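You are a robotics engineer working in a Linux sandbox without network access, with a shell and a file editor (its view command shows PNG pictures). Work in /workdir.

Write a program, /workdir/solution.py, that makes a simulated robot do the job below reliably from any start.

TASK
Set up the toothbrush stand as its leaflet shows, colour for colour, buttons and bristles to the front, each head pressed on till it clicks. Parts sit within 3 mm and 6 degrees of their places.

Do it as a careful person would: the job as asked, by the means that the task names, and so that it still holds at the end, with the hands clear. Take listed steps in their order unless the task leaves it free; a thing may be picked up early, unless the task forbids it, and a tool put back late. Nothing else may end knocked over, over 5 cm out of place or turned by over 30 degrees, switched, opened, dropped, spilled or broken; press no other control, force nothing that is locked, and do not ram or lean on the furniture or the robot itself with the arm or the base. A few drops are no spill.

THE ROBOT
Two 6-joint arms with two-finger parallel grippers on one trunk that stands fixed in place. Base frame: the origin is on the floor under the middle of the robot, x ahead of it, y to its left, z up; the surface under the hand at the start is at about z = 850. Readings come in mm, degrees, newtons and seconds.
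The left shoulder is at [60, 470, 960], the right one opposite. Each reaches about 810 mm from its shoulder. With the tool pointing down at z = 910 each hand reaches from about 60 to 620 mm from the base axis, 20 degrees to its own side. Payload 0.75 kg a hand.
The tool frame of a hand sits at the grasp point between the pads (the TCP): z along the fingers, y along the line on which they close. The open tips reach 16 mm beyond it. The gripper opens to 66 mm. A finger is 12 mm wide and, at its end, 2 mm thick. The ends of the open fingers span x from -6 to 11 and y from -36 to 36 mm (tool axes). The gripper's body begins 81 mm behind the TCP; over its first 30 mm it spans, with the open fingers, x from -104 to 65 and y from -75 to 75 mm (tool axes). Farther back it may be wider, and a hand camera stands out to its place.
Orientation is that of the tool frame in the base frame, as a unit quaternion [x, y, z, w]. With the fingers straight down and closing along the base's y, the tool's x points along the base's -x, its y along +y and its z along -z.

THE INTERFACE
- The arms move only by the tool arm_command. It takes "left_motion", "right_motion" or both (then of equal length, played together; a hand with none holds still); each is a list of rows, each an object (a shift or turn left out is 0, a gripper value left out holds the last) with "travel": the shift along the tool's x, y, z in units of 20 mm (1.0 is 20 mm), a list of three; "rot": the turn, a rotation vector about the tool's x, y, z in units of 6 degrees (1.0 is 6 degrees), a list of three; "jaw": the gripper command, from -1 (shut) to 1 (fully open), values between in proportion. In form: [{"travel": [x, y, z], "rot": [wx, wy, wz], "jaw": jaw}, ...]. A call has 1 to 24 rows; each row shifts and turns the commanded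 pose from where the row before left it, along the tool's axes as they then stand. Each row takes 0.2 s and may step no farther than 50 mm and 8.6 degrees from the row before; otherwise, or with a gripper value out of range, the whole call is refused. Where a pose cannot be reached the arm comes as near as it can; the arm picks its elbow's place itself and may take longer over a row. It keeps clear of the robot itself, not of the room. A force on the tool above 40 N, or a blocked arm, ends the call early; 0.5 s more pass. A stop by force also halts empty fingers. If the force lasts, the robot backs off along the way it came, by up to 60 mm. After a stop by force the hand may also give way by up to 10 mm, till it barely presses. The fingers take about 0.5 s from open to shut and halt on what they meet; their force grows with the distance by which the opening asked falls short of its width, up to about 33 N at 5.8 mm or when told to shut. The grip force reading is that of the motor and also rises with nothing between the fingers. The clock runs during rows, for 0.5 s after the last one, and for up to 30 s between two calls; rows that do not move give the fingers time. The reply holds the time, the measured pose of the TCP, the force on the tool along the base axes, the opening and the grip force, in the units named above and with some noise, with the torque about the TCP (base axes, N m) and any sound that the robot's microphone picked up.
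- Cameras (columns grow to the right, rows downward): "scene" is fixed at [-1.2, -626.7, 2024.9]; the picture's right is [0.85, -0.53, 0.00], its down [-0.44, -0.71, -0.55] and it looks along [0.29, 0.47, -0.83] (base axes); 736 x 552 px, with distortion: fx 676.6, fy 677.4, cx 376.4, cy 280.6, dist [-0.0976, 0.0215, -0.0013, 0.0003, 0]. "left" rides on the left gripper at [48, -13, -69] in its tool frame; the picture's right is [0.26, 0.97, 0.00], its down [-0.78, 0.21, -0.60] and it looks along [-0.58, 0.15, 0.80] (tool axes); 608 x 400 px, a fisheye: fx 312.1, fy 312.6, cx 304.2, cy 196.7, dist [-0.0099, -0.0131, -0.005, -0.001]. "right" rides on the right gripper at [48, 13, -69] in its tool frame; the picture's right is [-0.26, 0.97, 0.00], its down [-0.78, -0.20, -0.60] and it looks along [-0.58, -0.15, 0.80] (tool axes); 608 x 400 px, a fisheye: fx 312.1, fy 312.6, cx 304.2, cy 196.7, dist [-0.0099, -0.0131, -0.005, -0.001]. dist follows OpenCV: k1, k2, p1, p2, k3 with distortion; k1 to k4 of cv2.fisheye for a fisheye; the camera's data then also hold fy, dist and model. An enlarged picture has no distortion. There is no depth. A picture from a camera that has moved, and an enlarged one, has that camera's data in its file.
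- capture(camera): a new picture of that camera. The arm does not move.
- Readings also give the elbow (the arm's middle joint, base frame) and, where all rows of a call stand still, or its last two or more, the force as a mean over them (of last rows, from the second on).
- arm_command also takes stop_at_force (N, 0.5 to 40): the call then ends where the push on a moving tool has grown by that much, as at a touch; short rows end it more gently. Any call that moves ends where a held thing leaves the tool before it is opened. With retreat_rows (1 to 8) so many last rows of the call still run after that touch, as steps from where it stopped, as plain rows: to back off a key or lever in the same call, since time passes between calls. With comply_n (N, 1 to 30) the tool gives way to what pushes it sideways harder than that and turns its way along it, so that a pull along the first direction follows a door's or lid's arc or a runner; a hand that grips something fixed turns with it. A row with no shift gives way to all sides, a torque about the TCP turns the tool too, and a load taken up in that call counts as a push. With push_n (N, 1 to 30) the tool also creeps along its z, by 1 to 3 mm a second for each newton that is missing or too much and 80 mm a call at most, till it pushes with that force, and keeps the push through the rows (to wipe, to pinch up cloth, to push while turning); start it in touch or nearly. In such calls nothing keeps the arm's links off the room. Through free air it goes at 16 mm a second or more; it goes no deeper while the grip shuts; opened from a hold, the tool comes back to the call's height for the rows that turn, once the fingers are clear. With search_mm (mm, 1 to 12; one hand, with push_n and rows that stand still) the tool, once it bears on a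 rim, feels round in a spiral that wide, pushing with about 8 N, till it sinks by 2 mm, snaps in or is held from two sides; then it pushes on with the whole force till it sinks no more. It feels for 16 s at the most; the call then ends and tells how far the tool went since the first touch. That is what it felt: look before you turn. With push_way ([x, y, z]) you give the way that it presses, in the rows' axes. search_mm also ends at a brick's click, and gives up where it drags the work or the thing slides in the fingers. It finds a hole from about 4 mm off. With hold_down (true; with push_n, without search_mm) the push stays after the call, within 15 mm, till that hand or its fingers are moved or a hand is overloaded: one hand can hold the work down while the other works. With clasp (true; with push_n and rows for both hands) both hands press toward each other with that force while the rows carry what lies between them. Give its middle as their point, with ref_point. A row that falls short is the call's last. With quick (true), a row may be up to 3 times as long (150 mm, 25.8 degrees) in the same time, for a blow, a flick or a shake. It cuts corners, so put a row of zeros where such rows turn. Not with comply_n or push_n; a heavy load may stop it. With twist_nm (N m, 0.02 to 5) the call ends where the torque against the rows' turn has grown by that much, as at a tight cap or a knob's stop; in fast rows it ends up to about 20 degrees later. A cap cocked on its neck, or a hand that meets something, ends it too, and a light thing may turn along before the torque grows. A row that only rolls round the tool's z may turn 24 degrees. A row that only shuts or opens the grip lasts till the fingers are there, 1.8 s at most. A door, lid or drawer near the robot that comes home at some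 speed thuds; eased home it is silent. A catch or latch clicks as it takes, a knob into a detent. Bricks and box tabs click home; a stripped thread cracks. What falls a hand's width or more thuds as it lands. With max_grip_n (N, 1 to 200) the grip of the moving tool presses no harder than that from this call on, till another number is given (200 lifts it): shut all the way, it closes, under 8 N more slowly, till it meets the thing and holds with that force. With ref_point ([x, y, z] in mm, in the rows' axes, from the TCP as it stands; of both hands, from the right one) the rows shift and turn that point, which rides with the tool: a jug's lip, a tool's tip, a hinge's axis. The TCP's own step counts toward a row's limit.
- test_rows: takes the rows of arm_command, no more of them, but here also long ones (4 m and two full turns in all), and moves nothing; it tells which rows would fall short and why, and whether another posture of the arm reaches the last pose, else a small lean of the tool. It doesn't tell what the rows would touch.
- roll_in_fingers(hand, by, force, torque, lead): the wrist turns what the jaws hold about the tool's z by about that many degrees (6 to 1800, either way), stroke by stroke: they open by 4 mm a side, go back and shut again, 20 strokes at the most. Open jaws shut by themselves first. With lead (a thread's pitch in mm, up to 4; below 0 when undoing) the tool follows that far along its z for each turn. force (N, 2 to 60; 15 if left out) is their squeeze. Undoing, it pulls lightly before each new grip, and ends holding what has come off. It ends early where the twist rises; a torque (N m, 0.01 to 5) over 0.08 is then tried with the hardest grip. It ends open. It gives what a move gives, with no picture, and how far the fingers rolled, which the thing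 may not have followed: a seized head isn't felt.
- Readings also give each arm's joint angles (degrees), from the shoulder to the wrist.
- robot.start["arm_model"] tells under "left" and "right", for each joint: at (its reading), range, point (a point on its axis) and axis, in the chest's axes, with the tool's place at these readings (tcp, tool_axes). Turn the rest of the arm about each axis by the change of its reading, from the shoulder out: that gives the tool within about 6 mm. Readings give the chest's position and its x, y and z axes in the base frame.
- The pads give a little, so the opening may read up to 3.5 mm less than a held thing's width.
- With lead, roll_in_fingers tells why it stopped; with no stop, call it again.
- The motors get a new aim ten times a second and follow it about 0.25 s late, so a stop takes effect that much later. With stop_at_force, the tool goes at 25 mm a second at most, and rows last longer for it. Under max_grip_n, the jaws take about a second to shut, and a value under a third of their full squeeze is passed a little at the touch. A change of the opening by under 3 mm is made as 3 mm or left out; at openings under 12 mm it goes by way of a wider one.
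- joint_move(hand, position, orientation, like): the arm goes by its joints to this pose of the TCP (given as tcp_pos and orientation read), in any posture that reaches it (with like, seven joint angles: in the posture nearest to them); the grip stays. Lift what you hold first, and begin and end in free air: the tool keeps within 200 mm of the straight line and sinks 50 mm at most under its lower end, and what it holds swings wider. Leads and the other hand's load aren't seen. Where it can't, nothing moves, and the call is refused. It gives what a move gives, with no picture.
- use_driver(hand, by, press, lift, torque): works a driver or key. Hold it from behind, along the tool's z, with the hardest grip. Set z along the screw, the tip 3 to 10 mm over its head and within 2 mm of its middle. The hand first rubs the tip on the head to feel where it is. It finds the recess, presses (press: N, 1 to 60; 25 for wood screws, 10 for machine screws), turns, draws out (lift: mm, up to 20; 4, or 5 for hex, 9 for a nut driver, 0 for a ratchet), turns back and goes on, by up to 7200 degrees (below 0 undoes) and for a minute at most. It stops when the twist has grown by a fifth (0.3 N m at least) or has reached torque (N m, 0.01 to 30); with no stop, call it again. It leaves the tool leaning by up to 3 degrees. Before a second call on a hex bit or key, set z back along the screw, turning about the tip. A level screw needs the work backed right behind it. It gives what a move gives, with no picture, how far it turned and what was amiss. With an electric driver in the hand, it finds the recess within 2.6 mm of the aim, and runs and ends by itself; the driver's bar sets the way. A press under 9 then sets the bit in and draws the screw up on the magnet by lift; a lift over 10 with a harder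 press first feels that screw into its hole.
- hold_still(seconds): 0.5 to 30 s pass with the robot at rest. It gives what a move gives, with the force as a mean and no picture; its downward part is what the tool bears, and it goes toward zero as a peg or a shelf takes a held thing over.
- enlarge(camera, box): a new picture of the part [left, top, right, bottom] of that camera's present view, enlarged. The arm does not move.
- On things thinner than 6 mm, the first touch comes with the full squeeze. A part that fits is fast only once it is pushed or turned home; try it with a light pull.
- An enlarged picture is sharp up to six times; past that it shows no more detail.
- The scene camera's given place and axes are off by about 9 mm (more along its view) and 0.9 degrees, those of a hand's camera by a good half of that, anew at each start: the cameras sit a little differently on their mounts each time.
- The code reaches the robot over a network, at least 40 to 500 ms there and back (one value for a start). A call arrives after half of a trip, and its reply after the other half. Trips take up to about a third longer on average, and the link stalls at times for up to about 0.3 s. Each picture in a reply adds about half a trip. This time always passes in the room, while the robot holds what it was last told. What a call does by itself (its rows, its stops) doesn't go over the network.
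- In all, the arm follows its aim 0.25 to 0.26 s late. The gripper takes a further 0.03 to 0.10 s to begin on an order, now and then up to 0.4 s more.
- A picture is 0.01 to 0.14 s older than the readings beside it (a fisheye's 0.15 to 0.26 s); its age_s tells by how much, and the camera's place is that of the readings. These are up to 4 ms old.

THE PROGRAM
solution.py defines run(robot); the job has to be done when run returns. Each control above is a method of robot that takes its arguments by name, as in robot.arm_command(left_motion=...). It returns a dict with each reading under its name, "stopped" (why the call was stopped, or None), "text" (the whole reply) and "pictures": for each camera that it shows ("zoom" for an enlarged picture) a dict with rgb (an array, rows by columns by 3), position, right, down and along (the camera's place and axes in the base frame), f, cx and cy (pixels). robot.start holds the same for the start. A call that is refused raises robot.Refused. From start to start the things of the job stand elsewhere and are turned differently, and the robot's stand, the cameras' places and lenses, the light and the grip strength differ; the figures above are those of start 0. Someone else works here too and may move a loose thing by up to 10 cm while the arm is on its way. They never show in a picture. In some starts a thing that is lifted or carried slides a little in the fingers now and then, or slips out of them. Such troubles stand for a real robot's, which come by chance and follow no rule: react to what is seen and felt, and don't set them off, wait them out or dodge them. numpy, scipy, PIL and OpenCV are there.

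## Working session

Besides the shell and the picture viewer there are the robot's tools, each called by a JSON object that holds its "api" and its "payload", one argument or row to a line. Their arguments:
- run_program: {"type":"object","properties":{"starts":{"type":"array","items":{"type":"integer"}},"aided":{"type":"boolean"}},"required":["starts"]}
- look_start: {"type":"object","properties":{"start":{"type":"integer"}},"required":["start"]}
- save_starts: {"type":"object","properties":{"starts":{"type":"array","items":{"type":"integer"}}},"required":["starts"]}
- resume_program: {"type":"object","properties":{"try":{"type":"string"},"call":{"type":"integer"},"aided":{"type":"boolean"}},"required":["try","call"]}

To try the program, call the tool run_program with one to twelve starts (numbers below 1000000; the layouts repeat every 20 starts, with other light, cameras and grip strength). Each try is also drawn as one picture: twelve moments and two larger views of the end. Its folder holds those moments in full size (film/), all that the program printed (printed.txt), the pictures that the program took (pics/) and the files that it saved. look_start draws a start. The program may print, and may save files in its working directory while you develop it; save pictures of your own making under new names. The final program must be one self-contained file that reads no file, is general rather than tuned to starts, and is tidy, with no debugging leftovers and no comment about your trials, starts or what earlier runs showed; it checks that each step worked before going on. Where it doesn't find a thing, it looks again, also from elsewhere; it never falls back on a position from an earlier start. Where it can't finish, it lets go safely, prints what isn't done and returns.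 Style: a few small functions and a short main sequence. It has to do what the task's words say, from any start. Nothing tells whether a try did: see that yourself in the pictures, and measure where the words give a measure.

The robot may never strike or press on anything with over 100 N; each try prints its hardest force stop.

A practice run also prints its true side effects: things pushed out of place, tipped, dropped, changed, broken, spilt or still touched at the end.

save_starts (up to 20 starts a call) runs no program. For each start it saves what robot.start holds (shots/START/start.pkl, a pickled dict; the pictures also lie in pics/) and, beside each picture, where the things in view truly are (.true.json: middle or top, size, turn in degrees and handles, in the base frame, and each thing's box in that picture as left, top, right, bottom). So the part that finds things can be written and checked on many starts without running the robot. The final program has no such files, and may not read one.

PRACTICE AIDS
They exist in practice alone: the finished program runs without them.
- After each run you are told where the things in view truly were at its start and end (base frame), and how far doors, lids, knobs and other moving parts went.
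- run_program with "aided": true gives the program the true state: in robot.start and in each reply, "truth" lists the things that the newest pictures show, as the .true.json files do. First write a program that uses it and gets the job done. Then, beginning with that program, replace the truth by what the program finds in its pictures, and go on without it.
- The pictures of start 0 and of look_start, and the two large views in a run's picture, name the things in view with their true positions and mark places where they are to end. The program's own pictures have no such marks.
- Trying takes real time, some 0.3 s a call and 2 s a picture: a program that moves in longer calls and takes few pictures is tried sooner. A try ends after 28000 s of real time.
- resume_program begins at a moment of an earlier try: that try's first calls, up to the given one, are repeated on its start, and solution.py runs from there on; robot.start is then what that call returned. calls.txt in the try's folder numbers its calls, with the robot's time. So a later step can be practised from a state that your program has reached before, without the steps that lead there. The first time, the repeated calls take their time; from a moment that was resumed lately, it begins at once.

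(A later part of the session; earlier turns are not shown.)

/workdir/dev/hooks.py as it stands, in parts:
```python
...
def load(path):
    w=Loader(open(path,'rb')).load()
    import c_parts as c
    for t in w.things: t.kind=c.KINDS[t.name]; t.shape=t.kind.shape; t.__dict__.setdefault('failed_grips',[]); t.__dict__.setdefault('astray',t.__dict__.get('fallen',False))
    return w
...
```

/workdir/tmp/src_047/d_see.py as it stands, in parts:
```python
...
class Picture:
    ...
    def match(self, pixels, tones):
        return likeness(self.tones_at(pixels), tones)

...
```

{"api": "run_program", "payload": {
  "starts": [100,103,108,110,112,113,114,115,117,119],
  "aided": true
}}

```text
start 100: the program ran to its end; ended at 1931 s after 1186 calls; force stops 0; side effects: none; picture: runs/048_start100/film.png
truly, at the start (base frame, mm): toothbrush stand base middle [383.0, 60.0, 869.0], turned 175.0 degrees; brush holder bar middle [320.0, 288.0, 864.0], turned -94.0 degrees; white toothbrush handle middle [393.0, 273.0, 937.0], turned -69.0 degrees; blue ring middle [464.0, 200.0, 865.0], turned -94.0 degrees; bristle cover middle [368.0, -314.0, 867.0], turned 140.0 degrees; black toothbrush handle middle [388.0, 205.0, 937.0], turned -124.0 degrees; yellow ring middle [474.0, 335.0, 865.0], turned -94.0 degrees; bristle cover middle [307.0, -368.0, 867.0], turned 18.0 degrees; pink toothbrush handle middle [398.0, 341.0, 937.0], turned -84.0 degrees; green ring middle [469.0, 267.0, 865.0], turned -94.0 degrees; bristle cover middle [359.0, -384.0, 867.0], turned 116.0 degrees; rinse cup middle [387.0, -232.0, 895.0], turned 12.0 degrees; mint toothpaste tube middle [460.0, -281.0, 917.0], turned -84.0 degrees; purple floss box middle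 [493.0, -336.0, 879.0], turned 89.0 degrees; sonic brush head middle [296.0, -203.0, 893.0], turned -104.0 degrees; sonic brush head middle [302.0, -264.0, 893.0], turned -69.0 degrees
truly, at the end (base frame, mm): toothbrush stand base middle [318.0, -5.0, 869.0], turned -84.0 degrees; brush holder bar middle [345.0, -1.0, 881.0], turned -83.0 degrees; white toothbrush handle middle [338.0, 63.0, 954.0], turned -84.0 degrees; blue ring middle [337.0, 63.0, 1012.0], turned 145.0 degrees; bristle cover middle [350.0, -67.0, 1083.0], turned -174.0 degrees; black toothbrush handle middle [346.0, -1.0, 954.0], turned -84.0 degrees; yellow ring middle [345.0, -1.0, 1012.0], turned 31.0 degrees; bristle cover middle [343.0, -1.0, 1083.0], turned 9.0 degrees; pink toothbrush handle middle [353.0, -66.0, 954.0], turned -83.0 degrees; green ring middle [353.0, -65.0, 1012.0], turned -69.0 degrees; bristle cover middle [335.0, 63.0, 1083.0], turned 96.0 degrees; rinse cup middle [281.0, 70.0, 912.0], turned 50.0 degrees; mint toothpaste tube middle [288.0, -8.0, 934.0], turned -84.0 degrees; purple floss box middle [296.0, -84.0, 896.0], turned 96.0 degrees; sonic brush head middle [336.0, 63.0, 1055.0], turned -84.0 degrees; sonic brush head middle [351.0, -66.0, 1055.0], turned -84.0 degrees
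The stand is set up.

start 103: the program ran to its end; ended at 1984 s after 1103 calls; force stops 0; side effects: none; picture: runs/048_start103/film.png
truly, at the start (base frame, mm): toothbrush stand base middle [438.0, -42.0, 869.0], turned 163.0 degrees; brush holder bar middle [360.0, 235.0, 864.0], turned -92.0 degrees; white toothbrush handle middle [434.0, 223.0, 937.0], turned -67.0 degrees; blue ring middle [508.0, 153.0, 865.0], turned -92.0 degrees; bristle cover middle [438.0, -272.0, 867.0], turned -90.0 degrees; black toothbrush handle middle [432.0, 155.0, 937.0], turned -122.0 degrees; yellow ring middle [512.0, 289.0, 865.0], turned -92.0 degrees; bristle cover middle [411.0, -341.0, 867.0], turned 35.0 degrees; pink toothbrush handle middle [436.0, 291.0, 937.0], turned -82.0 degrees; green ring middle [510.0, 221.0, 865.0], turned -92.0 degrees; bristle cover middle [353.0, -452.0, 867.0], turned 140.0 degrees; rinse cup middle [515.0, -288.0, 895.0], turned -49.0 degrees; mint toothpaste tube middle [522.0, -365.0, 917.0], turned -90.0 degrees; purple floss box middle [446.0, -461.0, 879.0], turned -76.0 degrees; sonic brush head middle [366.0, -271.0, 893.0], turned -110.0 degrees; sonic brush head middle [366.0, -332.0, 893.0], turned -75.0 degrees
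truly, at the end (base frame, mm): toothbrush stand base middle [362.0, -39.0, 869.0], turned -88.0 degrees; brush holder bar middle [390.0, -38.0, 881.0], turned -88.0 degrees; white toothbrush handle middle [388.0, 27.0, 954.0], turned -87.0 degrees; blue ring middle [388.0, 27.0, 1012.0], turned -179.0 degrees; bristle cover middle [390.0, -103.0, 1083.0], turned -87.0 degrees; black toothbrush handle middle [390.0, -38.0, 954.0], turned -87.0 degrees; yellow ring middle [390.0, -37.0, 1012.0], turned -46.0 degrees; bristle cover middle [387.0, -36.0, 1083.0], turned -179.0 degrees; pink toothbrush handle middle [393.0, -103.0, 954.0], turned -87.0 degrees; green ring middle [392.0, -103.0, 1012.0], turned -67.0 degrees; bristle cover middle [384.0, 25.0, 1083.0], turned -177.0 degrees; rinse cup middle [330.0, 37.0, 912.0], turned -16.0 degrees; mint toothpaste tube middle [331.0, -40.0, 934.0], turned -91.0 degrees; purple floss box middle [334.0, -115.0, 896.0], turned 94.0 degrees; sonic brush head middle [386.0, 27.0, 1055.0], turned -88.0 degrees; sonic brush head middle [391.0, -103.0, 1055.0], turned -88.0 degrees
The stand is set up.

start 108: the program ran to its end; ended at 2239 s after 1478 calls; force stops 1, the hardest at 178 N; side effects: none; picture: runs/048_start108/film.png
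truly, at the start (base frame, mm): toothbrush stand base middle [456.0, -4.0, 869.0], turned 15.0 degrees; brush holder bar middle [367.0, 306.0, 864.0], turned -89.0 degrees; white toothbrush handle middle [441.0, 297.0, 937.0], turned -64.0 degrees; blue ring middle [519.0, 230.0, 865.0], turned -89.0 degrees; bristle cover middle [431.0, -213.0, 867.0], turned -69.0 degrees; black toothbrush handle middle [443.0, 229.0, 937.0], turned -119.0 degrees; yellow ring middle [516.0, 366.0, 865.0], turned -89.0 degrees; bristle cover middle [409.0, -257.0, 867.0], turned -177.0 degrees; pink toothbrush handle middle [440.0, 365.0, 937.0], turned -79.0 degrees; green ring middle [517.0, 298.0, 865.0], turned -89.0 degrees; bristle cover middle [458.0, -307.0, 867.0], turned 120.0 degrees; rinse cup middle [535.0, -152.0, 895.0], turned 171.0 degrees; mint toothpaste tube middle [519.0, -254.0, 917.0], turned -86.0 degrees; purple floss box middle [539.0, -315.0, 879.0], turned 4.0 degrees; sonic brush head middle [358.0, -171.0, 893.0], turned -106.0 degrees; sonic brush head middle [362.0, -232.0, 893.0], turned -71.0 degrees
truly, at the end (base frame, mm): toothbrush stand base middle [354.0, 110.0, 869.0], turned -45.0 degrees; brush holder bar middle [402.0, 186.0, 890.0], turned -7.0 degrees; white toothbrush handle middle [342.0, 257.0, 888.0], turned -3.0 degrees; blue ring middle [344.0, 314.0, 875.0], turned 164.0 degrees; bristle cover middle [429.0, -205.0, 865.0], turned 8.0 degrees; black toothbrush handle middle [408.0, 220.0, 888.0], turned -10.0 degrees; pink toothbrush handle middle [465.0, 261.0, 871.0], turned 2.0 degrees; green ring middle [463.0, 318.0, 867.0], turned 0.0 degrees; rinse cup middle [536.0, -152.0, 895.0], turned 171.0 degrees; mint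 toothpaste tube middle [520.0, -254.0, 917.0], turned -86.0 degrees; purple floss box middle [540.0, -315.0, 879.0], turned 3.0 degrees; sonic brush head middle [345.0, 356.0, 870.0], turned -1.0 degrees; sonic brush head middle [462.0, 361.0, 867.0], turned 2.0 degrees; brush handle tray middle [431.0, 350.0, 860.0], turned -100.0 degrees
Once more: the cover doesn't go in.
Once more: the cover has moved.
Stopped: the left arm was stopped on its way.
Not in place: cup, tube, floss, cover

start 110: the program ran to its end; ended at 247 s after 148 calls; force stops 1, the hardest at 40 N; side effects: none; picture: runs/048_start110/film.png
truly, at the start (base frame, mm): toothbrush stand base middle [523.0, 18.0, 869.0], turned 92.0 degrees; brush holder bar middle [381.0, 32.0, 859.0], turned 72.0 degrees; white toothbrush handle middle [442.0, 270.0, 937.0], turned -65.0 degrees; blue ring middle [518.0, 202.0, 865.0], turned -90.0 degrees; bristle cover middle [462.0, -247.0, 867.0], turned 178.0 degrees; black toothbrush handle middle [442.0, 202.0, 937.0], turned -120.0 degrees; yellow ring middle [518.0, 338.0, 865.0], turned -90.0 degrees; bristle cover middle [408.0, -292.0, 867.0], turned 164.0 degrees; pink toothbrush handle middle [442.0, 338.0, 937.0], turned -80.0 degrees; green ring middle [518.0, 270.0, 865.0], turned -90.0 degrees; bristle cover middle [354.0, -413.0, 867.0], turned 71.0 degrees; rinse cup middle [523.0, -244.0, 895.0], turned -99.0 degrees; mint toothpaste tube middle [472.0, -332.0, 917.0], turned -14.0 degrees; purple floss box middle [416.0, -331.0, 879.0], turned 167.0 degrees; sonic brush head middle [371.0, -211.0, 893.0], turned -119.0 degrees; sonic brush head middle [361.0, -271.0, 893.0], turned -84.0 degrees
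truly, at the end (base frame, mm): toothbrush stand base middle [397.0, -47.0, 872.0], turned 57.0 degrees; brush holder bar middle [370.0, 270.0, 864.0], turned 91.0 degrees; white toothbrush handle middle [442.0, 270.0, 937.0], turned -65.0 degrees; blue ring middle [518.0, 202.0, 865.0], turned -90.0 degrees; bristle cover middle [462.0, -247.0, 867.0], turned 178.0 degrees; black toothbrush handle middle [442.0, 202.0, 937.0], turned -120.0 degrees; yellow ring middle [518.0, 338.0, 865.0], turned -90.0 degrees; bristle cover middle [408.0, -292.0, 867.0], turned 164.0 degrees; pink toothbrush handle middle [442.0, 338.0, 937.0], turned -80.0 degrees; green ring middle [518.0, 270.0, 865.0], turned -90.0 degrees; bristle cover middle [354.0, -413.0, 867.0], turned 71.0 degrees; rinse cup middle [523.0, -244.0, 895.0], turned -99.0 degrees; mint toothpaste tube middle [472.0, -332.0, 917.0], turned -14.0 degrees; purple floss box middle [416.0, -331.0, 879.0], turned 167.0 degrees; sonic brush head middle [371.0, -211.0, 893.0], turned -119.0 degrees; sonic brush head middle [361.0, -271.0, 893.0], turned -84.0 degrees
Stopped: the right arm was stopped on its way.
Not in place: bar, cup, tube, floss, white handle, black handle, pink handle, blue ring, yellow ring, green ring, head, cover, head, cover, head, cover

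start 112: the program ran to its end; ended at 1813 s after 1163 calls; force stops 0; side effects: none; picture: runs/048_start112/film.png
truly, at the start (base frame, mm): toothbrush stand base middle [390.0, 86.0, 869.0], turned 10.0 degrees; brush holder bar middle [314.0, 315.0, 864.0], turned 92.0 degrees; white toothbrush handle middle [394.0, 330.0, 937.0], turned -62.0 degrees; blue ring middle [474.0, 266.0, 865.0], turned -87.0 degrees; bristle cover middle [409.0, -179.0, 867.0], turned 21.0 degrees; black toothbrush handle middle [398.0, 262.0, 937.0], turned -117.0 degrees; yellow ring middle [467.0, 402.0, 865.0], turned -87.0 degrees; bristle cover middle [356.0, -152.0, 867.0], turned -97.0 degrees; pink toothbrush handle middle [391.0, 398.0, 937.0], turned -77.0 degrees; green ring middle [470.0, 334.0, 865.0], turned -87.0 degrees; bristle cover middle [345.0, -373.0, 867.0], turned 28.0 degrees; rinse cup middle [472.0, -180.0, 895.0], turned -90.0 degrees; mint toothpaste tube middle [506.0, -254.0, 917.0], turned 130.0 degrees; sonic brush head middle [316.0, -171.0, 893.0], turned -110.0 degrees; sonic brush head middle [316.0, -232.0, 893.0], turned -75.0 degrees; sonic brush head middle [317.0, -293.0, 893.0], turned -50.0 degrees
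truly, at the end (base frame, mm): toothbrush stand base middle [313.0, 30.0, 869.0], turned -85.0 degrees; brush holder bar middle [341.0, 33.0, 881.0], turned 95.0 degrees; white toothbrush handle middle [336.0, 97.0, 954.0], turned -84.0 degrees; blue ring middle [336.0, 97.0, 1012.0], turned -138.0 degrees; bristle cover middle [343.0, -34.0, 1083.0], turned 93.0 degrees; black toothbrush handle middle [341.0, 32.0, 954.0], turned -86.0 degrees; yellow ring middle [341.0, 33.0, 1012.0], turned -62.0 degrees; bristle cover middle [333.0, 98.0, 1083.0], turned 4.0 degrees; pink toothbrush handle middle [346.0, -32.0, 954.0], turned -85.0 degrees; green ring middle [346.0, -32.0, 1012.0], turned -90.0 degrees; bristle cover middle [338.0, 33.0, 1083.0], turned -175.0 degrees; rinse cup middle [278.0, 105.0, 912.0], turned -65.0 degrees; mint toothpaste tube middle [283.0, 29.0, 934.0], turned 96.0 degrees; purple floss box middle [289.0, -46.0, 896.0], turned 95.0 degrees; sonic brush head middle [335.0, 97.0, 1055.0], turned -84.0 degrees; sonic brush head middle [344.0, -32.0, 1055.0], turned -87.0 degrees
The stand is set up.

start 113: the program ran to its end; ended at 1959 s after 1156 calls; force stops 0; side effects: none; picture: runs/048_start113/film.png
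truly, at the start (base frame, mm): toothbrush stand base middle [429.0, -38.0, 869.0], turned -27.0 degrees; brush holder bar middle [364.0, 283.0, 864.0], turned -92.0 degrees; white toothbrush handle middle [437.0, 270.0, 937.0], turned -67.0 degrees; blue ring middle [510.0, 199.0, 865.0], turned -92.0 degrees; bristle cover middle [477.0, -228.0, 867.0], turned -97.0 degrees; black toothbrush handle middle [434.0, 202.0, 937.0], turned -122.0 degrees; yellow ring middle [516.0, 335.0, 865.0], turned -92.0 degrees; bristle cover middle [476.0, -291.0, 867.0], turned 134.0 degrees; pink toothbrush handle middle [440.0, 338.0, 937.0], turned -82.0 degrees; green ring middle [513.0, 267.0, 865.0], turned -92.0 degrees; bristle cover middle [458.0, -395.0, 867.0], turned -98.0 degrees; rinse cup middle [550.0, -250.0, 895.0], turned 174.0 degrees; mint toothpaste tube middle [527.0, -388.0, 917.0], turned -38.0 degrees; purple floss box middle [422.0, -340.0, 879.0], turned -21.0 degrees; sonic brush head middle [373.0, -222.0, 893.0], turned -113.0 degrees; sonic brush head middle [370.0, -283.0, 893.0], turned -78.0 degrees
truly, at the end (base frame, mm): toothbrush stand base middle [364.0, -17.0, 869.0], turned -91.0 degrees; brush holder bar middle [393.0, -18.0, 881.0], turned -91.0 degrees; white toothbrush handle middle [394.0, 47.0, 954.0], turned -91.0 degrees; blue ring middle [393.0, 48.0, 1012.0], turned -146.0 degrees; bristle cover middle [390.0, -17.0, 1083.0], turned -1.0 degrees; black toothbrush handle middle [393.0, -18.0, 954.0], turned -90.0 degrees; yellow ring middle [392.0, -18.0, 1012.0], turned 9.0 degrees; bristle cover middle [389.0, -83.0, 1083.0], turned -90.0 degrees; pink toothbrush handle middle [392.0, -83.0, 954.0], turned -90.0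 degrees; green ring middle [392.0, -84.0, 1012.0], turned -61.0 degrees; bristle cover middle [391.0, 49.0, 1083.0], turned -90.0 degrees; rinse cup middle [336.0, 61.0, 912.0], turned -178.0 degrees; mint toothpaste tube middle [335.0, -17.0, 934.0], turned -90.0 degrees; purple floss box middle [333.0, -92.0, 896.0], turned 89.0 degrees; sonic brush head middle [391.0, -18.0, 1055.0], turned -91.0 degrees; sonic brush head middle [390.0, -83.0, 1055.0], turned -90.0 degrees
The stand is set up.

start 114: the program ran to its end; ended at 2096 s after 1287 calls; force stops 0; side effects: none; picture: runs/048_start114/film.png
truly, at the start (base frame, mm): toothbrush stand base middle [437.0, -2.0, 869.0], turned 12.0 degrees; brush holder bar middle [361.0, 347.0, 864.0], turned -91.0 degrees; white toothbrush handle middle [434.0, 336.0, 937.0], turned -66.0 degrees; blue ring middle [509.0, 266.0, 865.0], turned -91.0 degrees; bristle cover middle [440.0, -159.0, 867.0], turned 19.0 degrees; black toothbrush handle middle [433.0, 268.0, 937.0], turned -121.0 degrees; yellow ring middle [512.0, 402.0, 865.0], turned -91.0 degrees; bristle cover middle [422.0, -222.0, 867.0], turned 84.0 degrees; pink toothbrush handle middle [436.0, 404.0, 937.0], turned -81.0 degrees; green ring middle [510.0, 334.0, 865.0], turned -91.0 degrees; bristle cover middle [528.0, -239.0, 867.0], turned -3.0 degrees; rinse cup middle [522.0, -187.0, 895.0], turned -93.0 degrees; mint toothpaste tube middle [439.0, -369.0, 917.0], turned 71.0 degrees; purple floss box middle [511.0, -330.0, 879.0], turned -50.0 degrees; sonic brush head middle [367.0, -171.0, 893.0], turned -113.0 degrees; sonic brush head middle [364.0, -232.0, 893.0], turned -78.0 degrees
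truly, at the end (base frame, mm): toothbrush stand base middle [355.0, 21.0, 869.0], turned -84.0 degrees; brush holder bar middle [383.0, 24.0, 881.0], turned -84.0 degrees; white toothbrush handle middle [376.0, 89.0, 954.0], turned -82.0 degrees; blue ring middle [377.0, 89.0, 1012.0], turned -117.0 degrees; bristle cover middle [387.0, -41.0, 1083.0], turned 95.0 degrees; black toothbrush handle middle [384.0, 24.0, 954.0], turned -84.0 degrees; yellow ring middle [384.0, 24.0, 1012.0], turned 88.0 degrees; bristle cover middle [381.0, 24.0, 1083.0], turned -174.0 degrees; pink toothbrush handle middle [390.0, -40.0, 954.0], turned -83.0 degrees; green ring middle [390.0, -41.0, 1012.0], turned -82.0 degrees; bristle cover middle [374.0, 88.0, 1083.0], turned -173.0 degrees; rinse cup middle [319.0, 94.0, 912.0], turned -76.0 degrees; mint toothpaste tube middle [326.0, 17.0, 934.0], turned 95.0 degrees; purple floss box middle [335.0, -57.0, 896.0], turned 97.0 degrees; sonic brush head middle [389.0, -40.0, 1055.0], turned -86.0 degrees; sonic brush head middle [382.0, 24.0, 1055.0], turned -84.0 degrees
The stand is set up.

start 115: the program ran to its end; ended at 1636 s after 1002 calls; force stops 0; side effects: none; picture: runs/048_start115/film.png
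truly, at the start (base frame, mm): toothbrush stand base middle [422.0, -93.0, 869.0], turned -59.0 degrees; brush holder bar middle [316.0, 196.0, 864.0], turned -93.0 degrees; white toothbrush handle middle [389.0, 183.0, 937.0], turned -68.0 degrees; blue ring middle [462.0, 111.0, 865.0], turned -93.0 degrees; bristle cover middle [403.0, -308.0, 867.0], turned 41.0 degrees; black toothbrush handle middle [386.0, 115.0, 937.0], turned -123.0 degrees; yellow ring middle [469.0, 247.0, 865.0], turned -93.0 degrees; bristle cover middle [357.0, -341.0, 867.0], turned 150.0 degrees; pink toothbrush handle middle [393.0, 251.0, 937.0], turned -83.0 degrees; green ring middle [465.0, 179.0, 865.0], turned -93.0 degrees; bristle cover middle [407.0, -376.0, 867.0], turned 85.0 degrees; rinse cup middle [472.0, -330.0, 895.0], turned -90.0 degrees; mint toothpaste tube middle [397.0, -510.0, 917.0], turned 140.0 degrees; purple floss box middle [488.0, -515.0, 879.0], turned 87.0 degrees; sonic brush head middle [316.0, -321.0, 893.0], turned -110.0 degrees; sonic brush head middle [316.0, -382.0, 893.0], turned -75.0 degrees
truly, at the end (base frame, mm): toothbrush stand base middle [310.0, -89.0, 869.0], turned -90.0 degrees; brush holder bar middle [338.0, -89.0, 881.0], turned -91.0 degrees; white toothbrush handle middle [339.0, -24.0, 954.0], turned -91.0 degrees; blue ring middle [339.0, -24.0, 1012.0], turned -170.0 degrees; bristle cover middle [335.0, -89.0, 1083.0], turned 180.0 degrees; black toothbrush handle middle [339.0, -89.0, 954.0], turned -90.0 degrees; yellow ring middle [338.0, -88.0, 1012.0], turned -43.0 degrees; bristle cover middle [336.0, -23.0, 1083.0], turned 180.0 degrees; pink toothbrush handle middle [338.0, -153.0, 954.0], turned -89.0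 degrees; green ring middle [338.0, -153.0, 1012.0], turned -65.0 degrees; bristle cover middle [335.0, -153.0, 1083.0], turned -180.0 degrees; rinse cup middle [281.0, -11.0, 912.0], turned -70.0 degrees; mint toothpaste tube middle [280.0, -88.0, 934.0], turned 91.0 degrees; purple floss box middle [279.0, -163.0, 896.0], turned 90.0 degrees; sonic brush head middle [337.0, -89.0, 1055.0], turned -90.0 degrees; sonic brush head middle [336.0, -154.0, 1055.0], turned -90.0 degrees
The stand is set up.

start 117: the program ran to its end; ended at 2015 s after 1432 calls; force stops 0; side effects: none; picture: runs/048_start117/film.png
truly, at the start (base frame, mm): toothbrush stand base middle [425.0, -15.0, 869.0], turned 109.0 degrees; brush holder bar middle [361.0, 277.0, 864.0], turned -93.0 degrees; white toothbrush handle middle [434.0, 263.0, 937.0], turned -68.0 degrees; blue ring middle [506.0, 191.0, 865.0], turned -93.0 degrees; bristle cover middle [444.0, -212.0, 867.0], turned -92.0 degrees; black toothbrush handle middle [431.0, 195.0, 937.0], turned -123.0 degrees; yellow ring middle [514.0, 327.0, 865.0], turned -93.0 degrees; bristle cover middle [408.0, -336.0, 867.0], turned 45.0 degrees; pink toothbrush handle middle [438.0, 331.0, 937.0], turned -83.0 degrees; green ring middle [510.0, 259.0, 865.0], turned -93.0 degrees; bristle cover middle [606.0, -327.0, 860.0], turned 178.0 degrees; rinse cup middle [507.0, -233.0, 895.0], turned -42.0 degrees; mint toothpaste tube middle [455.0, -397.0, 917.0], turned -17.0 degrees; purple floss box middle [528.0, -388.0, 879.0], turned 61.0 degrees; sonic brush head middle [372.0, -209.0, 893.0], turned -112.0 degrees; sonic brush head middle [370.0, -270.0, 893.0], turned -77.0 degrees
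truly, at the end (base frame, mm): toothbrush stand base middle [361.0, -11.0, 869.0], turned -97.0 degrees; brush holder bar middle [389.0, -14.0, 881.0], turned -98.0 degrees; white toothbrush handle middle [398.0, 50.0, 954.0], turned -99.0 degrees; blue ring middle [397.0, 50.0, 1012.0], turned -159.0 degrees; bristle cover middle [386.0, -14.0, 1083.0], turned -9.0 degrees; black toothbrush handle middle [389.0, -15.0, 954.0], turned -99.0 degrees; yellow ring middle [389.0, -15.0, 1012.0], turned -2.0 degrees; bristle cover middle [395.0, 53.0, 1083.0], turned 172.0 degrees; pink toothbrush handle middle [381.0, -78.0, 954.0], turned -98.0 degrees; green ring middle [381.0, -79.0, 1012.0], turned -10.0 degrees; bristle cover middle [623.0, -337.0, 860.0], turned -144.0 degrees; rinse cup middle [507.0, -233.0, 895.0], turned -42.0 degrees; mint toothpaste tube middle [455.0, -397.0, 917.0], turned -17.0 degrees; purple floss box middle [530.0, -386.0, 879.0], turned 59.0 degrees; sonic brush head middle [396.0, 50.0, 1055.0], turned -98.0 degrees; sonic brush head middle [379.0, -78.0, 1055.0], turned -97.0 degrees
Once more: the cover doesn't go in.
Stopped: the cover doesn't go in.
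Not in place: cup, tube, floss, cover

start 119: the program ran to its end; ended at 2100 s after 1369 calls; force stops 0; side effects: none; picture: runs/048_start119/film.png
truly, at the start (base frame, mm): toothbrush stand base middle [443.0, 54.0, 869.0], turned 81.0 degrees; brush holder bar middle [361.0, 336.0, 864.0], turned -89.0 degrees; white toothbrush handle middle [435.0, 328.0, 937.0], turned -64.0 degrees; blue ring middle [513.0, 262.0, 865.0], turned -89.0 degrees; bristle cover middle [406.0, -243.0, 867.0], turned 88.0 degrees; black toothbrush handle middle [437.0, 260.0, 937.0], turned -119.0 degrees; yellow ring middle [510.0, 398.0, 865.0], turned -89.0 degrees; bristle cover middle [495.0, -359.0, 867.0], turned 81.0 degrees; pink toothbrush handle middle [434.0, 396.0, 937.0], turned -79.0 degrees; green ring middle [511.0, 330.0, 865.0], turned -89.0 degrees; bristle cover middle [378.0, -339.0, 867.0], turned 10.0 degrees; rinse cup middle [522.0, -180.0, 895.0], turned -90.0 degrees; mint toothpaste tube middle [438.0, -362.0, 917.0], turned -7.0 degrees; purple floss box middle [546.0, -352.0, 879.0], turned 25.0 degrees; sonic brush head middle [366.0, -171.0, 893.0], turned -110.0 degrees; sonic brush head middle [366.0, -232.0, 893.0], turned -75.0 degrees
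truly, at the end (base frame, mm): toothbrush stand base middle [348.0, 26.0, 869.0], turned -85.0 degrees; brush holder bar middle [376.0, 29.0, 881.0], turned -86.0 degrees; white toothbrush handle middle [370.0, 94.0, 954.0], turned -86.0 degrees; blue ring middle [370.0, 93.0, 1012.0], turned 137.0 degrees; bristle cover middle [368.0, 92.0, 1083.0], turned -174.0 degrees; black toothbrush handle middle [376.0, 29.0, 954.0], turned -86.0 degrees; yellow ring middle [376.0, 29.0, 1012.0], turned 91.0 degrees; bristle cover middle [378.0, -36.0, 1083.0], turned 5.0 degrees; pink toothbrush handle middle [381.0, -35.0, 954.0], turned -85.0 degrees; green ring middle [380.0, -35.0, 1012.0], turned -81.0 degrees; bristle cover middle [373.0, 29.0, 1083.0], turned -178.0 degrees; rinse cup middle [312.0, 101.0, 912.0], turned -75.0 degrees; mint toothpaste tube middle [318.0, 25.0, 934.0], turned 94.0 degrees; purple floss box middle [324.0, -50.0, 896.0], turned 96.0 degrees; sonic brush head middle [369.0, 94.0, 1055.0], turned -84.0 degrees; sonic brush head middle [374.0, 29.0, 1055.0], turned -85.0 degrees
The stand is set up.
```

```bash
cd /workdir; grep -n -E "MARK|plan |LOST|AGAIN|!!|HARD|MOVED|FAIL" runs/048_start108/log.txt | tail -32 | cut -c1-200
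```

```text
901:[848] !! arm_command None heard: snap
912:[855] MARK head cpu 85
916:[858] plan head right 3.6 (((0, 16, 35, 7.0, 157.5), (1, 16, 35, 7.0, 157.5)), 0)
971:[913] !! arm_command None heard: snap
983:[920] MARK head cpu 91
1023:[945] MARK trued cpu 96
1031:[952] plan cover right 0.4 (((0, 17, 30, 9, 180), (1, 17, 30, 9, 270)), 90)
1065:[991] MARK cover cpu 101
1069:[995] plan cover left 1.2 (((0, 17, 45, 9, 180), (1, 17, 45, 9, 90)), 270)
1109:[1042] MARK cover cpu 109
1115:[1049] plan cover right 2.2 (((0, 17, 50, 9, 180), (1, 17, 50, 9, 90)), 270)
1157:[1108] MARK cover cpu 119
1161:[1111] plan cover right 3.0 (((0, 17, 30, 9, 0), (1, 17, 30, 9, 90)), 90)
1194:[1154] AGAIN
1213:[1167] AGAIN
1232:[1180] AGAIN
1240:[1187] HARD 39.349764211280835
1252:[1220] AGAIN
1271:[1252] AGAIN
1293:[1276] AGAIN
1320:[1295] AGAIN
1322:[1296] LOST the cover doesn't go in
1345:[1331] AGAIN
1362:[1355] AGAIN
1384:[1379] AGAIN
1402:[1399] AGAIN
1421:[1418] AGAIN
1448:[1457] plan cover right 2.7 (((0, 17, 35, 9, 90), (1, 17, 35, 9, 90)), 0)
1449:[1459] !! arm_command None heard: thud, thud
1461:[1470] LOST the cover has moved
1463:[1473] !! arm_command stopped in row 4 (left hand): the force on the tool passed its limit at 178 N (the readings are from after the stop); the commanded pose is now the measured one
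1466:[1474] FAIL Traceback (most recent call last):
```

View /workdir/runs/048_start108/film.png

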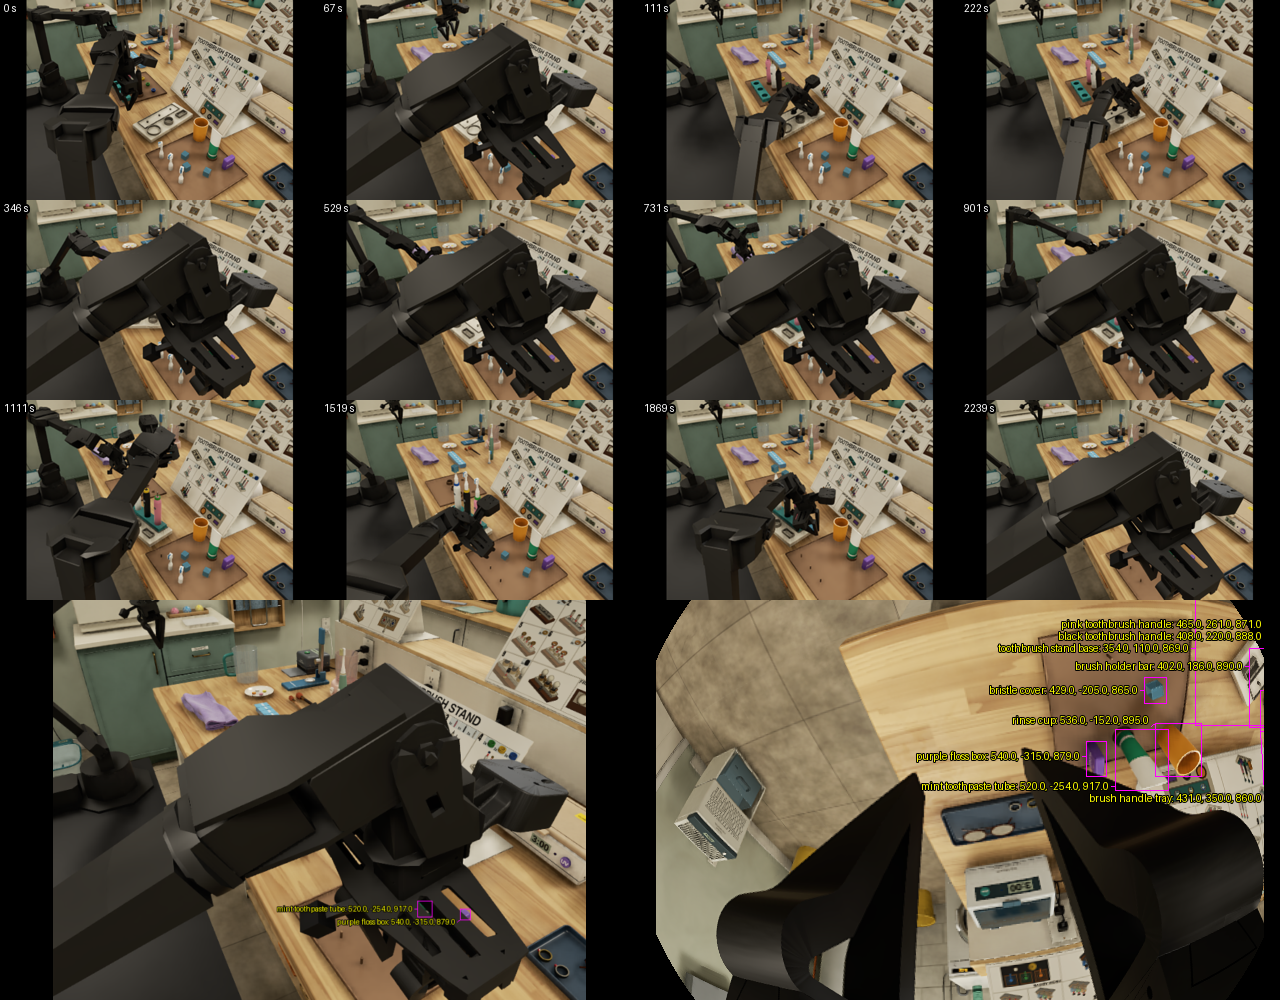

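```bash
cd /workdir; F='s/ (base|bar|whitH|blacH|pinkH|blueR|yellR|greeR|cup|tube|flos) [^ ]*z[0-9]+//g'; sed -n '1157,1200p' runs/048_start108/log.txt | sed -E "$F" | cut -c1-210; echo ...; sed -n '1420,1466p' runs/048_start108/log.txt | sed -E "$F" | cut -c1-210
```

```text
[1108] MARK cover cpu 119
[1109]   go [ 255.  485. 1190.] miss [0.9 1.1 1.5] dq [ 0.12 -0.1  -0.19  0.17 -0.36  0.58] F [ 1. -0.  2.] w 34.3 
[1110]   go [ 335. -246.  981.] miss [-0.5 -0.8  1.3] dq [ 0.17 -0.08 -0.23 -0.08  0.75 -0.08] F [-3. -2. -3.] w 34.5 
[1111] view 308 r cove .93/.74/s1.0/z0
[1111] plan cover right 3.0 (((0, 17, 30, 9, 0), (1, 17, 30, 9, 90)), 90)
[1113]   go [ 421. -192.  916.] miss [-1.8 -0.6  3.1] dq [ 0.2  -0.81  0.77 -0.2  -0.27  0.24] F [-1. -0. -0.] w 34.5 
[1114] view 309 r cove 1.00/.77/s1.0/z1
[1115]   go [ 425. -204.  898.] miss [ 0.1 -1.2  2.4] dq [-0.02 -0.52  0.45 -0.25 -0.21  0.12] F [-1.  1.  2.] w 34.5 
[1116] view 310 r cove 1.00/.76/s1.0/z0
[1117]   go [ 429. -214.  879.] miss [-1.2 -0.7 -0.3] dq [ 0.1  -0.35  0.68 -0.16 -0.46  0.28] F [0. 2. 2.] w 34.5 
[1118]   go [ 429. -214.  879.] miss [-1.4 -0.8 -2.2] dq [ 0.    0.13  0.27  0.12 -0.03 -0.13] F [-5. -4. -1.] w 34.5 
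[1119]   go [ 429. -214.  879.] miss [ 0.2 -1.4 -0.6] dq [-0.08  0.18 -0.07 -0.16  0.29  0.25] F [-1.  0. -3.] w 34.5 
[1120]   go [ 429. -214.  879.] miss [ 0.   0.5 -0.3] dq [ 0.1   0.1  -0.06 -0.14  0.02  0.12] F [ 5.  5. -1.] w 34.5 
[1121] grip 20.5 20.6
[1122]   go [ 428. -214.  914.] miss [ 0.   0.2 -1.1] dq [ 0.02  0.34 -0.3  -0.    0.31 -0.36] F [ 0.  2. -2.] w 20.5 
[1123]   spy cover [431, -212, 901] y-69 t1 d34
[1123] view 311 r cove .97/.87/s.9/z1
[1123] held [ 0.8 -0.1  0.4  0.  -0.3 -0.1]
[1125]   go [ 403.  -44. 1143.] miss [-1.1 -1.8  1.6] dq [ 0.04 -0.83  1.17 -0.12 -0.53  0.06] F [-5. -8. -4.] w 20.5 
[1126]   go [ 383.   99. 1207.] miss [-0.8 -1.1  1.4] dq [-0.01  0.17 -0.4  -0.4   0.27 -0.14] F [ 3. -3.  3.] w 34.3 
[1127]   spy cover [404, -44, 1132] y14 t1 d68
[1127] view 312 r head .91/.85/s.3/z1 head .92/.90/s.2/z0 head .77/.80/s.9/z2 cove .94/.94/s.7/z1 cove .97/.80/s.8/z1 cove 1.00/.85/s1.0/z2
[1128] view 313 l head .81/.78/s.6/z1 cove .96/.91/s.7/z0 cove 1.00/.86/s.6/z0
[1129]   go [ 403.  -45. 1133.] miss [ 1.3 -0.4  0.2] dq [-0.21  0.16 -0.34  0.19  0.11 -0.27] F [5. 8. 5.] w 20.5 
[1132] lower [-5.7 -0.8 13.2  4. ] [-4.1  0.2 11.4  3. ] [-3.3  1.1  5.8  3. ]
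[1133]   spy cover [406, -39, 1110] y14 t0 d23
[1133] view 314 r head .73/.69/s.7/z1 cove .99/.79/s.8/z1
[1134] view 315 l head .86/.77/s.6/z2 cove .97/.90/s.7/z0 cove .91/.83/s.3/z1
[1134] rel [-3.4 -1.5 27.2  0.1 -0.   0.6]
[1146] lower [-3.2 -0.1  3.3  4. ] [-2.6  0.   3.7  3. ] [-0.9 -0.3  4.1  4. ] [ 0.8 -0.2  4.9  7. ] [ 2.3 -0.  -0.   5. ] [ 2.2 -0.8 -0.8  6. ] [ 1.4 -1.2 -3.2  6. ] [ 0.3 -1.4 -5.9  6. ]
[1152] lower [ 1.1 -1.  -8.7  7. ] [  1.5  -1.6 -11.    8. ] [  1.5  -1.7 -12.9   9. ] [  1.   -2.1 -14.6  11. ] [  1.8  -2.1 -16.3  13. ] [  1.3  -2.2 -18.3  14. ]
[1152] down [ 2.5 -0.6  3.4  1.2 -2.   1.2] [2.6 3.4 8.5]
[1153]   spy cover [412, -37, 1094] y16 t48 d17; pink [410, -36, 955] y-75 t2 d3; green [408, -38, 1013] y-64 t2 d5; head [405, -39, 1055] y-76 t3 d7
[1153] slid cover 0.32 0.81 0.96 [  7.6  -0.1   6.1  -0.3 -11.8  -0.5]
[1153] view 316 r head .66/.53/s.5/z5 cove .32/.76/s.7/z2
[1154] view 317 l head .21/.37/s.4/z2 cove .31/.74/s.5/z2 cove .94/.77/s.3/z1
[1154] rel [ 13.4   1.4  13.5   0.6 -14.2   0.6]
[1154] AGAIN
[1155]   go [ 394.  -52. 1132.] miss [-2.5 -1.   0.7] dq [ 0.14 -2.96  5.65  0.18 -2.49  0.66] F [-1. -2. -4.] w 20.4 
[1156]   go [ 380.   97. 1206.] miss [ 1.1 -0.7  0.6] dq [ 0.28  0.47 -0.66 -0.66  0.5   0.43] F [ 4. -2.  2.] w 34.3 
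[1157]   spy cover [393, -52, 1126] y15 t63 d15; pink [413, -35, 954] y-75 t0 d4; green [413, -35, 1012] y-64 t0 d6; head [411, -36, 1055] y-76 t0 d7
[1157] view 318 r head .99/.96/s.5/z1 head .95/.96/s.4/z0 head .67/.74/s.9/z3 cove .93/.87/s1.0/z2 cove .83/.77/s.8/z1 cove .97/.85/s1.0/z2
[1158] view 319 l head .85/.79/s.6/z0 cove .30/.52/s.5/z1 cove .97/.85/s.6/z1
[1159]   go [ 397.  -48. 1125.] miss [-0.9  0.  -4.9] dq [ 0.16 -3.17  7.25 -0.01 -3.44  0.8 ] F [-4. -6. -4.] w 20.4 
...
[1418] rel [-0.4  1.   4.8  0.1  3.   1.6]
[1418] AGAIN
[1419]   go [ 437. -221.  910.] miss [-1.1 -1.4 -3.6] dq [ 0.    0.15  0.57 -0.03 -0.31  0.08] F [-1. -0. -3.] w 17.9 
[1420]   go [ 306. -121.  945.] miss [-0.2  1.1  1.4] dq [ 0.08 -0.62  0.97  0.44 -0.68 -0.41] F [-2.  7.  1.] w 34.3 
[1421]   spy cover [432, -198, 916] y117 t94 d5
[1421] view 385 r cove .84/.87/s.8/z4
[1422] view 386 l cove .34/.54/s.3/z0
[1423]   go [ 437. -224.  897.] miss [-0.8  0.2 -0.1] dq [ 0.04 -0.15  0.18  0.17 -0.12  0.22] F [-0.  0.  2.] w 17.9 
[1425] lower [ 3.1  0.7 12.8  6. ] [1.9 0.5 8.3 6. ]
[1426]   spy cover [431, -203, 893] y107 t97 d3
[1426] slid cover 0.55 0.9 0.97 [ 2.   0.2 -3.8  0.2 -4.6  0.1]
[1426] view 387 r cove .55/.75/s1.0/z3
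[1427] view 388 l cove .29/.62/s.3/z2
[1427] rel [ 1.1  0.5 25.4 -0.5 -7.   0.9]
[1438] lower [0.2 0.8 1.4 6. ] [ 0.   0.1 -1.5  6. ] [-0.1 -0.1 -3.   7. ] [ 0.2 -0.  -6.   6. ]
[1444] lower [ 0.4  0.1 -9.   7. ] [  0.6  -0.1 -13.7   6. ] [  0.9  -0.1 -17.6   6. ] [  0.9  -0.3 -17.9   9. ] [  0.9  -0.3 -17.9  12. ] [  0.9  -0.4 -18.   15. ]
[1444] down [-0.1  0.9  3.7  0.4 -7.7  1.6] [-0.4  4.1 12.1]
[1445]   spy cover [430, -201, 871] y115 t97 d4
[1445] view 389 r cove .87/.94/s1.0/z0
[1446] view 390 l 
[1446] rel [ 0.2  1.7  4.1  0.3 -7.4  1.7]
[1449] lower [  1.3  -1.  -17.7  17. ] [  1.3  -1.  -17.8  18. ] [  1.3  -1.1 -17.8  19. ]
[1450]   go [ 434. -224.  868.] miss [-0.2  0.2  0.2] dq [ 0.06 -0.    0.02 -0.07  0.05  0.08] F [0. 2. 3.] w 17.9 contact
[1452]   go [ 415. -188.  897.] miss [  5.9 -13.1 -12.8] dq [-1.4  -0.19  3.08 -0.59 -3.    1.05] F [-2. -3. -0.] w 34.8 
[1454]   go [ 256.  484. 1192.] miss [  56.1 -590.5 -254.2] dq [-86.62  69.91 -21.52  66.65 -59.49 -96.22] F [ 2. -7. -1.] w 34.3 
[1456]   go [ 347. -268.  984.] miss [  9.2 -10.3  -1.7] dq [-3.52 -0.05  0.76  3.5  -2.29 -6.  ] F [ 2.  1. -1.] w 34.8 
[1457]   spy cover [429, -205, 865] y8 t90 d7
[1457] view 391 r cove .63/.81/s1.0/z2
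[1457] plan cover right 2.7 (((0, 17, 35, 9, 90), (1, 17, 35, 9, 90)), 0)
[1459] !! arm_command None heard: thud, thud
[1460]   go [ 255.  484. 1191.] miss [   4.  -110.8 -248.2] dq [-37.45  -3.91  52.86   9.21 -58.01 -36.64] F [-2. -0.  1.] w 34.3 
[1462]   go [ 403. -221.  917.] miss [  8.8 -11.8  -5.5] dq [-2.67  0.3   1.24 -0.17 -3.09 -1.87] F [-1. -0. -0.] w 34.8 
[1463]   spy base [354, 110, 869] y-45 t0 d90; bar [402, 186, 890] y-7 t100 d158; white [342, 257, 888] y-3 t102 d183; blue [344, 314, 875] y164 t102 d264; black [408, 220, 888] y-10 t94 d203; yellow [416, 277,
[1463] view 392 r cove .54/.80/s.9/z0
[1464]   go [ 416. -217.  899.] miss [ 8.5 -9.5 -5.1] dq [-2.18  0.58  0.73 -0.86 -2.53 -0.79] F [-3. -2.  1.] w 34.8 
[1465]   go [ 416. -217.  899.] miss [ 9.1 -7.1 -1.7] dq [-2.14  0.31  0.39  0.27 -2.53 -1.2 ] F [ 0.  0. -2.] w 34.8 
[1466]   go [ 416. -217.  899.] miss [ 9.1 -5.6 -0.1] dq [-1.98  0.21  0.22  0.39 -2.44 -0.96] F [ 1. -0. -3.] w 34.8 
[1467]   go [ 416. -217.  898.] miss [ 8.8 -4.7  1.7] dq [-1.62  0.05  0.15 -0.71 -2.04 -0.15] F [ 0. -0. -2.] w 34.8 
[1468]   go [ 416. -217.  898.] miss [ 7.3 -3.2  1.6] dq [-1.27  0.05  0.12 -0.82 -1.78  0.35] F [ 2.  0. -3.] w 34.8 
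[1469]   go [ 416. -217.  898.] miss [ 5.4 -2.   0.9] dq [-1.    0.08  0.05 -0.11 -1.43 -0.43] F [ 0. -1. -2.] w 34.8 
[1470] view 393 r cove .47/.75/s1.0/z0
[1470] LOST the cover has moved
[1472]   go [ 398. -225.  946.] miss [ 4.2 -1.8  3.1] dq [-1.26 -0.36  0.02  2.17 -1.33 -2.61] F [ 2.  1. -2.] w 34.8 
[1473] !! arm_command stopped in row 4 (left hand): the force on the tool passed its limit at 178 N (the readings are from after the stop); the commanded pose is now the measured one
[1474] rest [-1.   0.2  0.3]
[1474]   go [ 256.  484. 1191.] miss [  20.9 -150.9 -322.4] dq [-47.04  14.36  57.9   23.63 -81.91 -61.08] F [-2.  1.  1.] w 34.3 
[1474] FAIL Traceback (most recent call last):
```

```bash
cd /workdir; export OMP_NUM_THREADS=1 OPENBLAS_NUM_THREADS=1; cat > tmp/tx.py <<'E'
import sys,pickle,glob,re,collections
def calls(d):
    f=open(d+'/log.pkl','rb')
    while 1:
        try: yield pickle.load(f)
        except EOFError: return
if __name__=='__main__':
    d=glob.glob('/workdir/runs/'+sys.argv[1]+'*')[0]; want=set(map(int,sys.argv[2:]))
    for i,(n,kw,r) in enumerate(calls(d)):
        if i+1 in want:
            k=[k for k in kw if k.endswith('motion')]
            print(i+1,n,k,len(kw[k[0]]) if k else '',r['left_tcp_pos'],r['right_tcp_pos'],[l for l in r['text'].splitlines() if not re.match(r'(left|right)_|clock|chest|truth|\s',l)][:4])
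E
python tmp/tx.py 048_start108 1155 1159 1451 1452 1453 1454 1455 1456 1458 1459 1460 | cut -c1-900; python - <<'E'
import sys,glob,re,collections; sys.path[:0]=['/workdir/tmp']
from tx import calls
C=collections.defaultdict(collections.Counter)
for d in sorted(glob.glob('/workdir/runs/04[5-8]*')):
    try:
        for n,kw,r in calls(d):
            for l in r['text'].splitlines():
                if not re.match(r'(left|right)_|clock|chest|truth|\s|heard',l) and n not in('capture','enlarge'): C[re.sub(r'-?[\d.]+|left|right','#',l)[:260]][d[14:]]+=1
    except FileNotFoundError: pass
for k,v in sorted(C.items(),key=lambda kv:-sum(kv[1].values()))[:14]: print(sum(v.values()),len(v),k,dict(v) if len(v)<8 else '')
E
```

```text
1155 arm_command ['right_motion'] 14 [382.5, 98.6, 1208.1] [391.8, -52.6, 1133.1] ["right joints allow a turn about the tool's z of: [140.0, -210.0]"]
1159 arm_command ['right_motion'] 5 [381.0, 96.2, 1206.1] [396.4, -48.1, 1120.4] ["right joints allow a turn about the tool's z of: [130.0, -210.0]"]
1451 arm_command ['right_motion'] 2 [307.3, -121.2, 945.4] [435.1, -223.5, 868.6] ["right joints allow a turn about the tool's z of: [40.0, -300.0]"]
1452 arm_command ['right_motion'] 10 [307.4, -121.1, 945.2] [421.3, -201.0, 884.7] ['right hand out of reach, approached as far as the arm can: row 7 (row 7: the arm would meet the other arm; short by 6.0 mm and 0.0 degrees)', "right joints allow a turn about the tool's z of: [40.0, -90.0]"]
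1453 arm_command ['left_motion'] 24 [307.3, -120.2, 944.6] [421.3, -200.1, 885.4] ['left hand out of reach, approached as far as the arm can: row 1 (row 1: the arm would meet the other arm; short by 16.0 mm and 1.0 degrees)', "left joints allow a turn about the tool's z of: [0.0, 0.0]"]
1454 arm_command ['left_motion'] 17 [311.6, -106.8, 937.3] [421.3, -200.0, 885.4] ['left hand out of reach, approached as far as the arm can: row 1 (row 1: the arm would meet the other arm; short by 6.0 mm and 1.0 degrees)', "left joints allow a turn about the tool's z of: [0.0, 0.0]"]
1455 arm_command ['right_motion'] 24 [312.8, -105.1, 940.9] [362.0, -274.0, 977.1] ["right joints allow a turn about the tool's z of: [150.0, -200.0]"]
1456 arm_command ['right_motion'] 7 [312.9, -105.1, 941.1] [356.4, -278.0, 982.3] ["right joints allow a turn about the tool's z of: [150.0, -190.0]"]
1458 arm_command ['left_motion'] 24 [310.5, -208.0, 940.6] [356.2, -278.1, 982.1] ['left hand out of reach, approached as far as the arm can: row 3 (row 3: joint 2 at its end (1 is at the shoulder); short by 32.0 mm and 2.0 degrees)', "left joints allow a turn about the tool's z of: [240.0, -100.0]"]
1459 arm_command ['left_motion'] 24 [265.6, 369.3, 945.8] [356.1, -278.2, 982.1] ["left joints allow a turn about the tool's z of: [200.0, -140.0]", 'heard: thud, thud']
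1460 arm_command ['left_motion'] 5 [259.5, 372.9, 943.3] [356.1, -278.2, 982.1] ["left joints allow a turn about the tool's z of: [200.0, -140.0]"]
18631 24 # joints allow a turn about the tool's z of: [#, #] 
1842 6 stops so far: #, the hardest at # N {'046_start65': 220, '046_start73': 313, '046_start76': 141, '046_start79': 1158, '048_start108': 6, '048_start110': 4}
71 6 stopped in row # (# hand): the force on the tool passed its limit at # N (the readings are from after the stop); the commanded pose is now the measured one {'046_start65': 9, '046_start73': 8, '046_start76': 1, '046_start79': 51, '048_start108': 1, '048_start110': 1}
50 2 # hand out of reach, approached as far as the arm can: row # (row #: joint # at its end (# is at the shoulder); short by # mm and # degrees) {'046_start79': 49, '048_start108': 1}
13 1 the # wrist leant on something, up to # N {'046_start79': 13}
4 4 stopped in row # (# hand): the held thing # the tool; the commanded pose is now the measured one {'045_start68': 1, '045_start76': 1, '046_start73': 1, '048_start110': 1}
4 4 stopped in row # (# hand): the force on the tool changed by as much as was asked; the commanded pose now lies on the row's line, as far along as the tool got {'045_start68': 1, '045_start76': 1, '046_start65': 1, '046_start79': 1}
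3 1 # hand out of reach, approached as far as the arm can: row # (row #: the arm would meet the other arm; short by # mm and # degrees) {'048_start108': 3}
```

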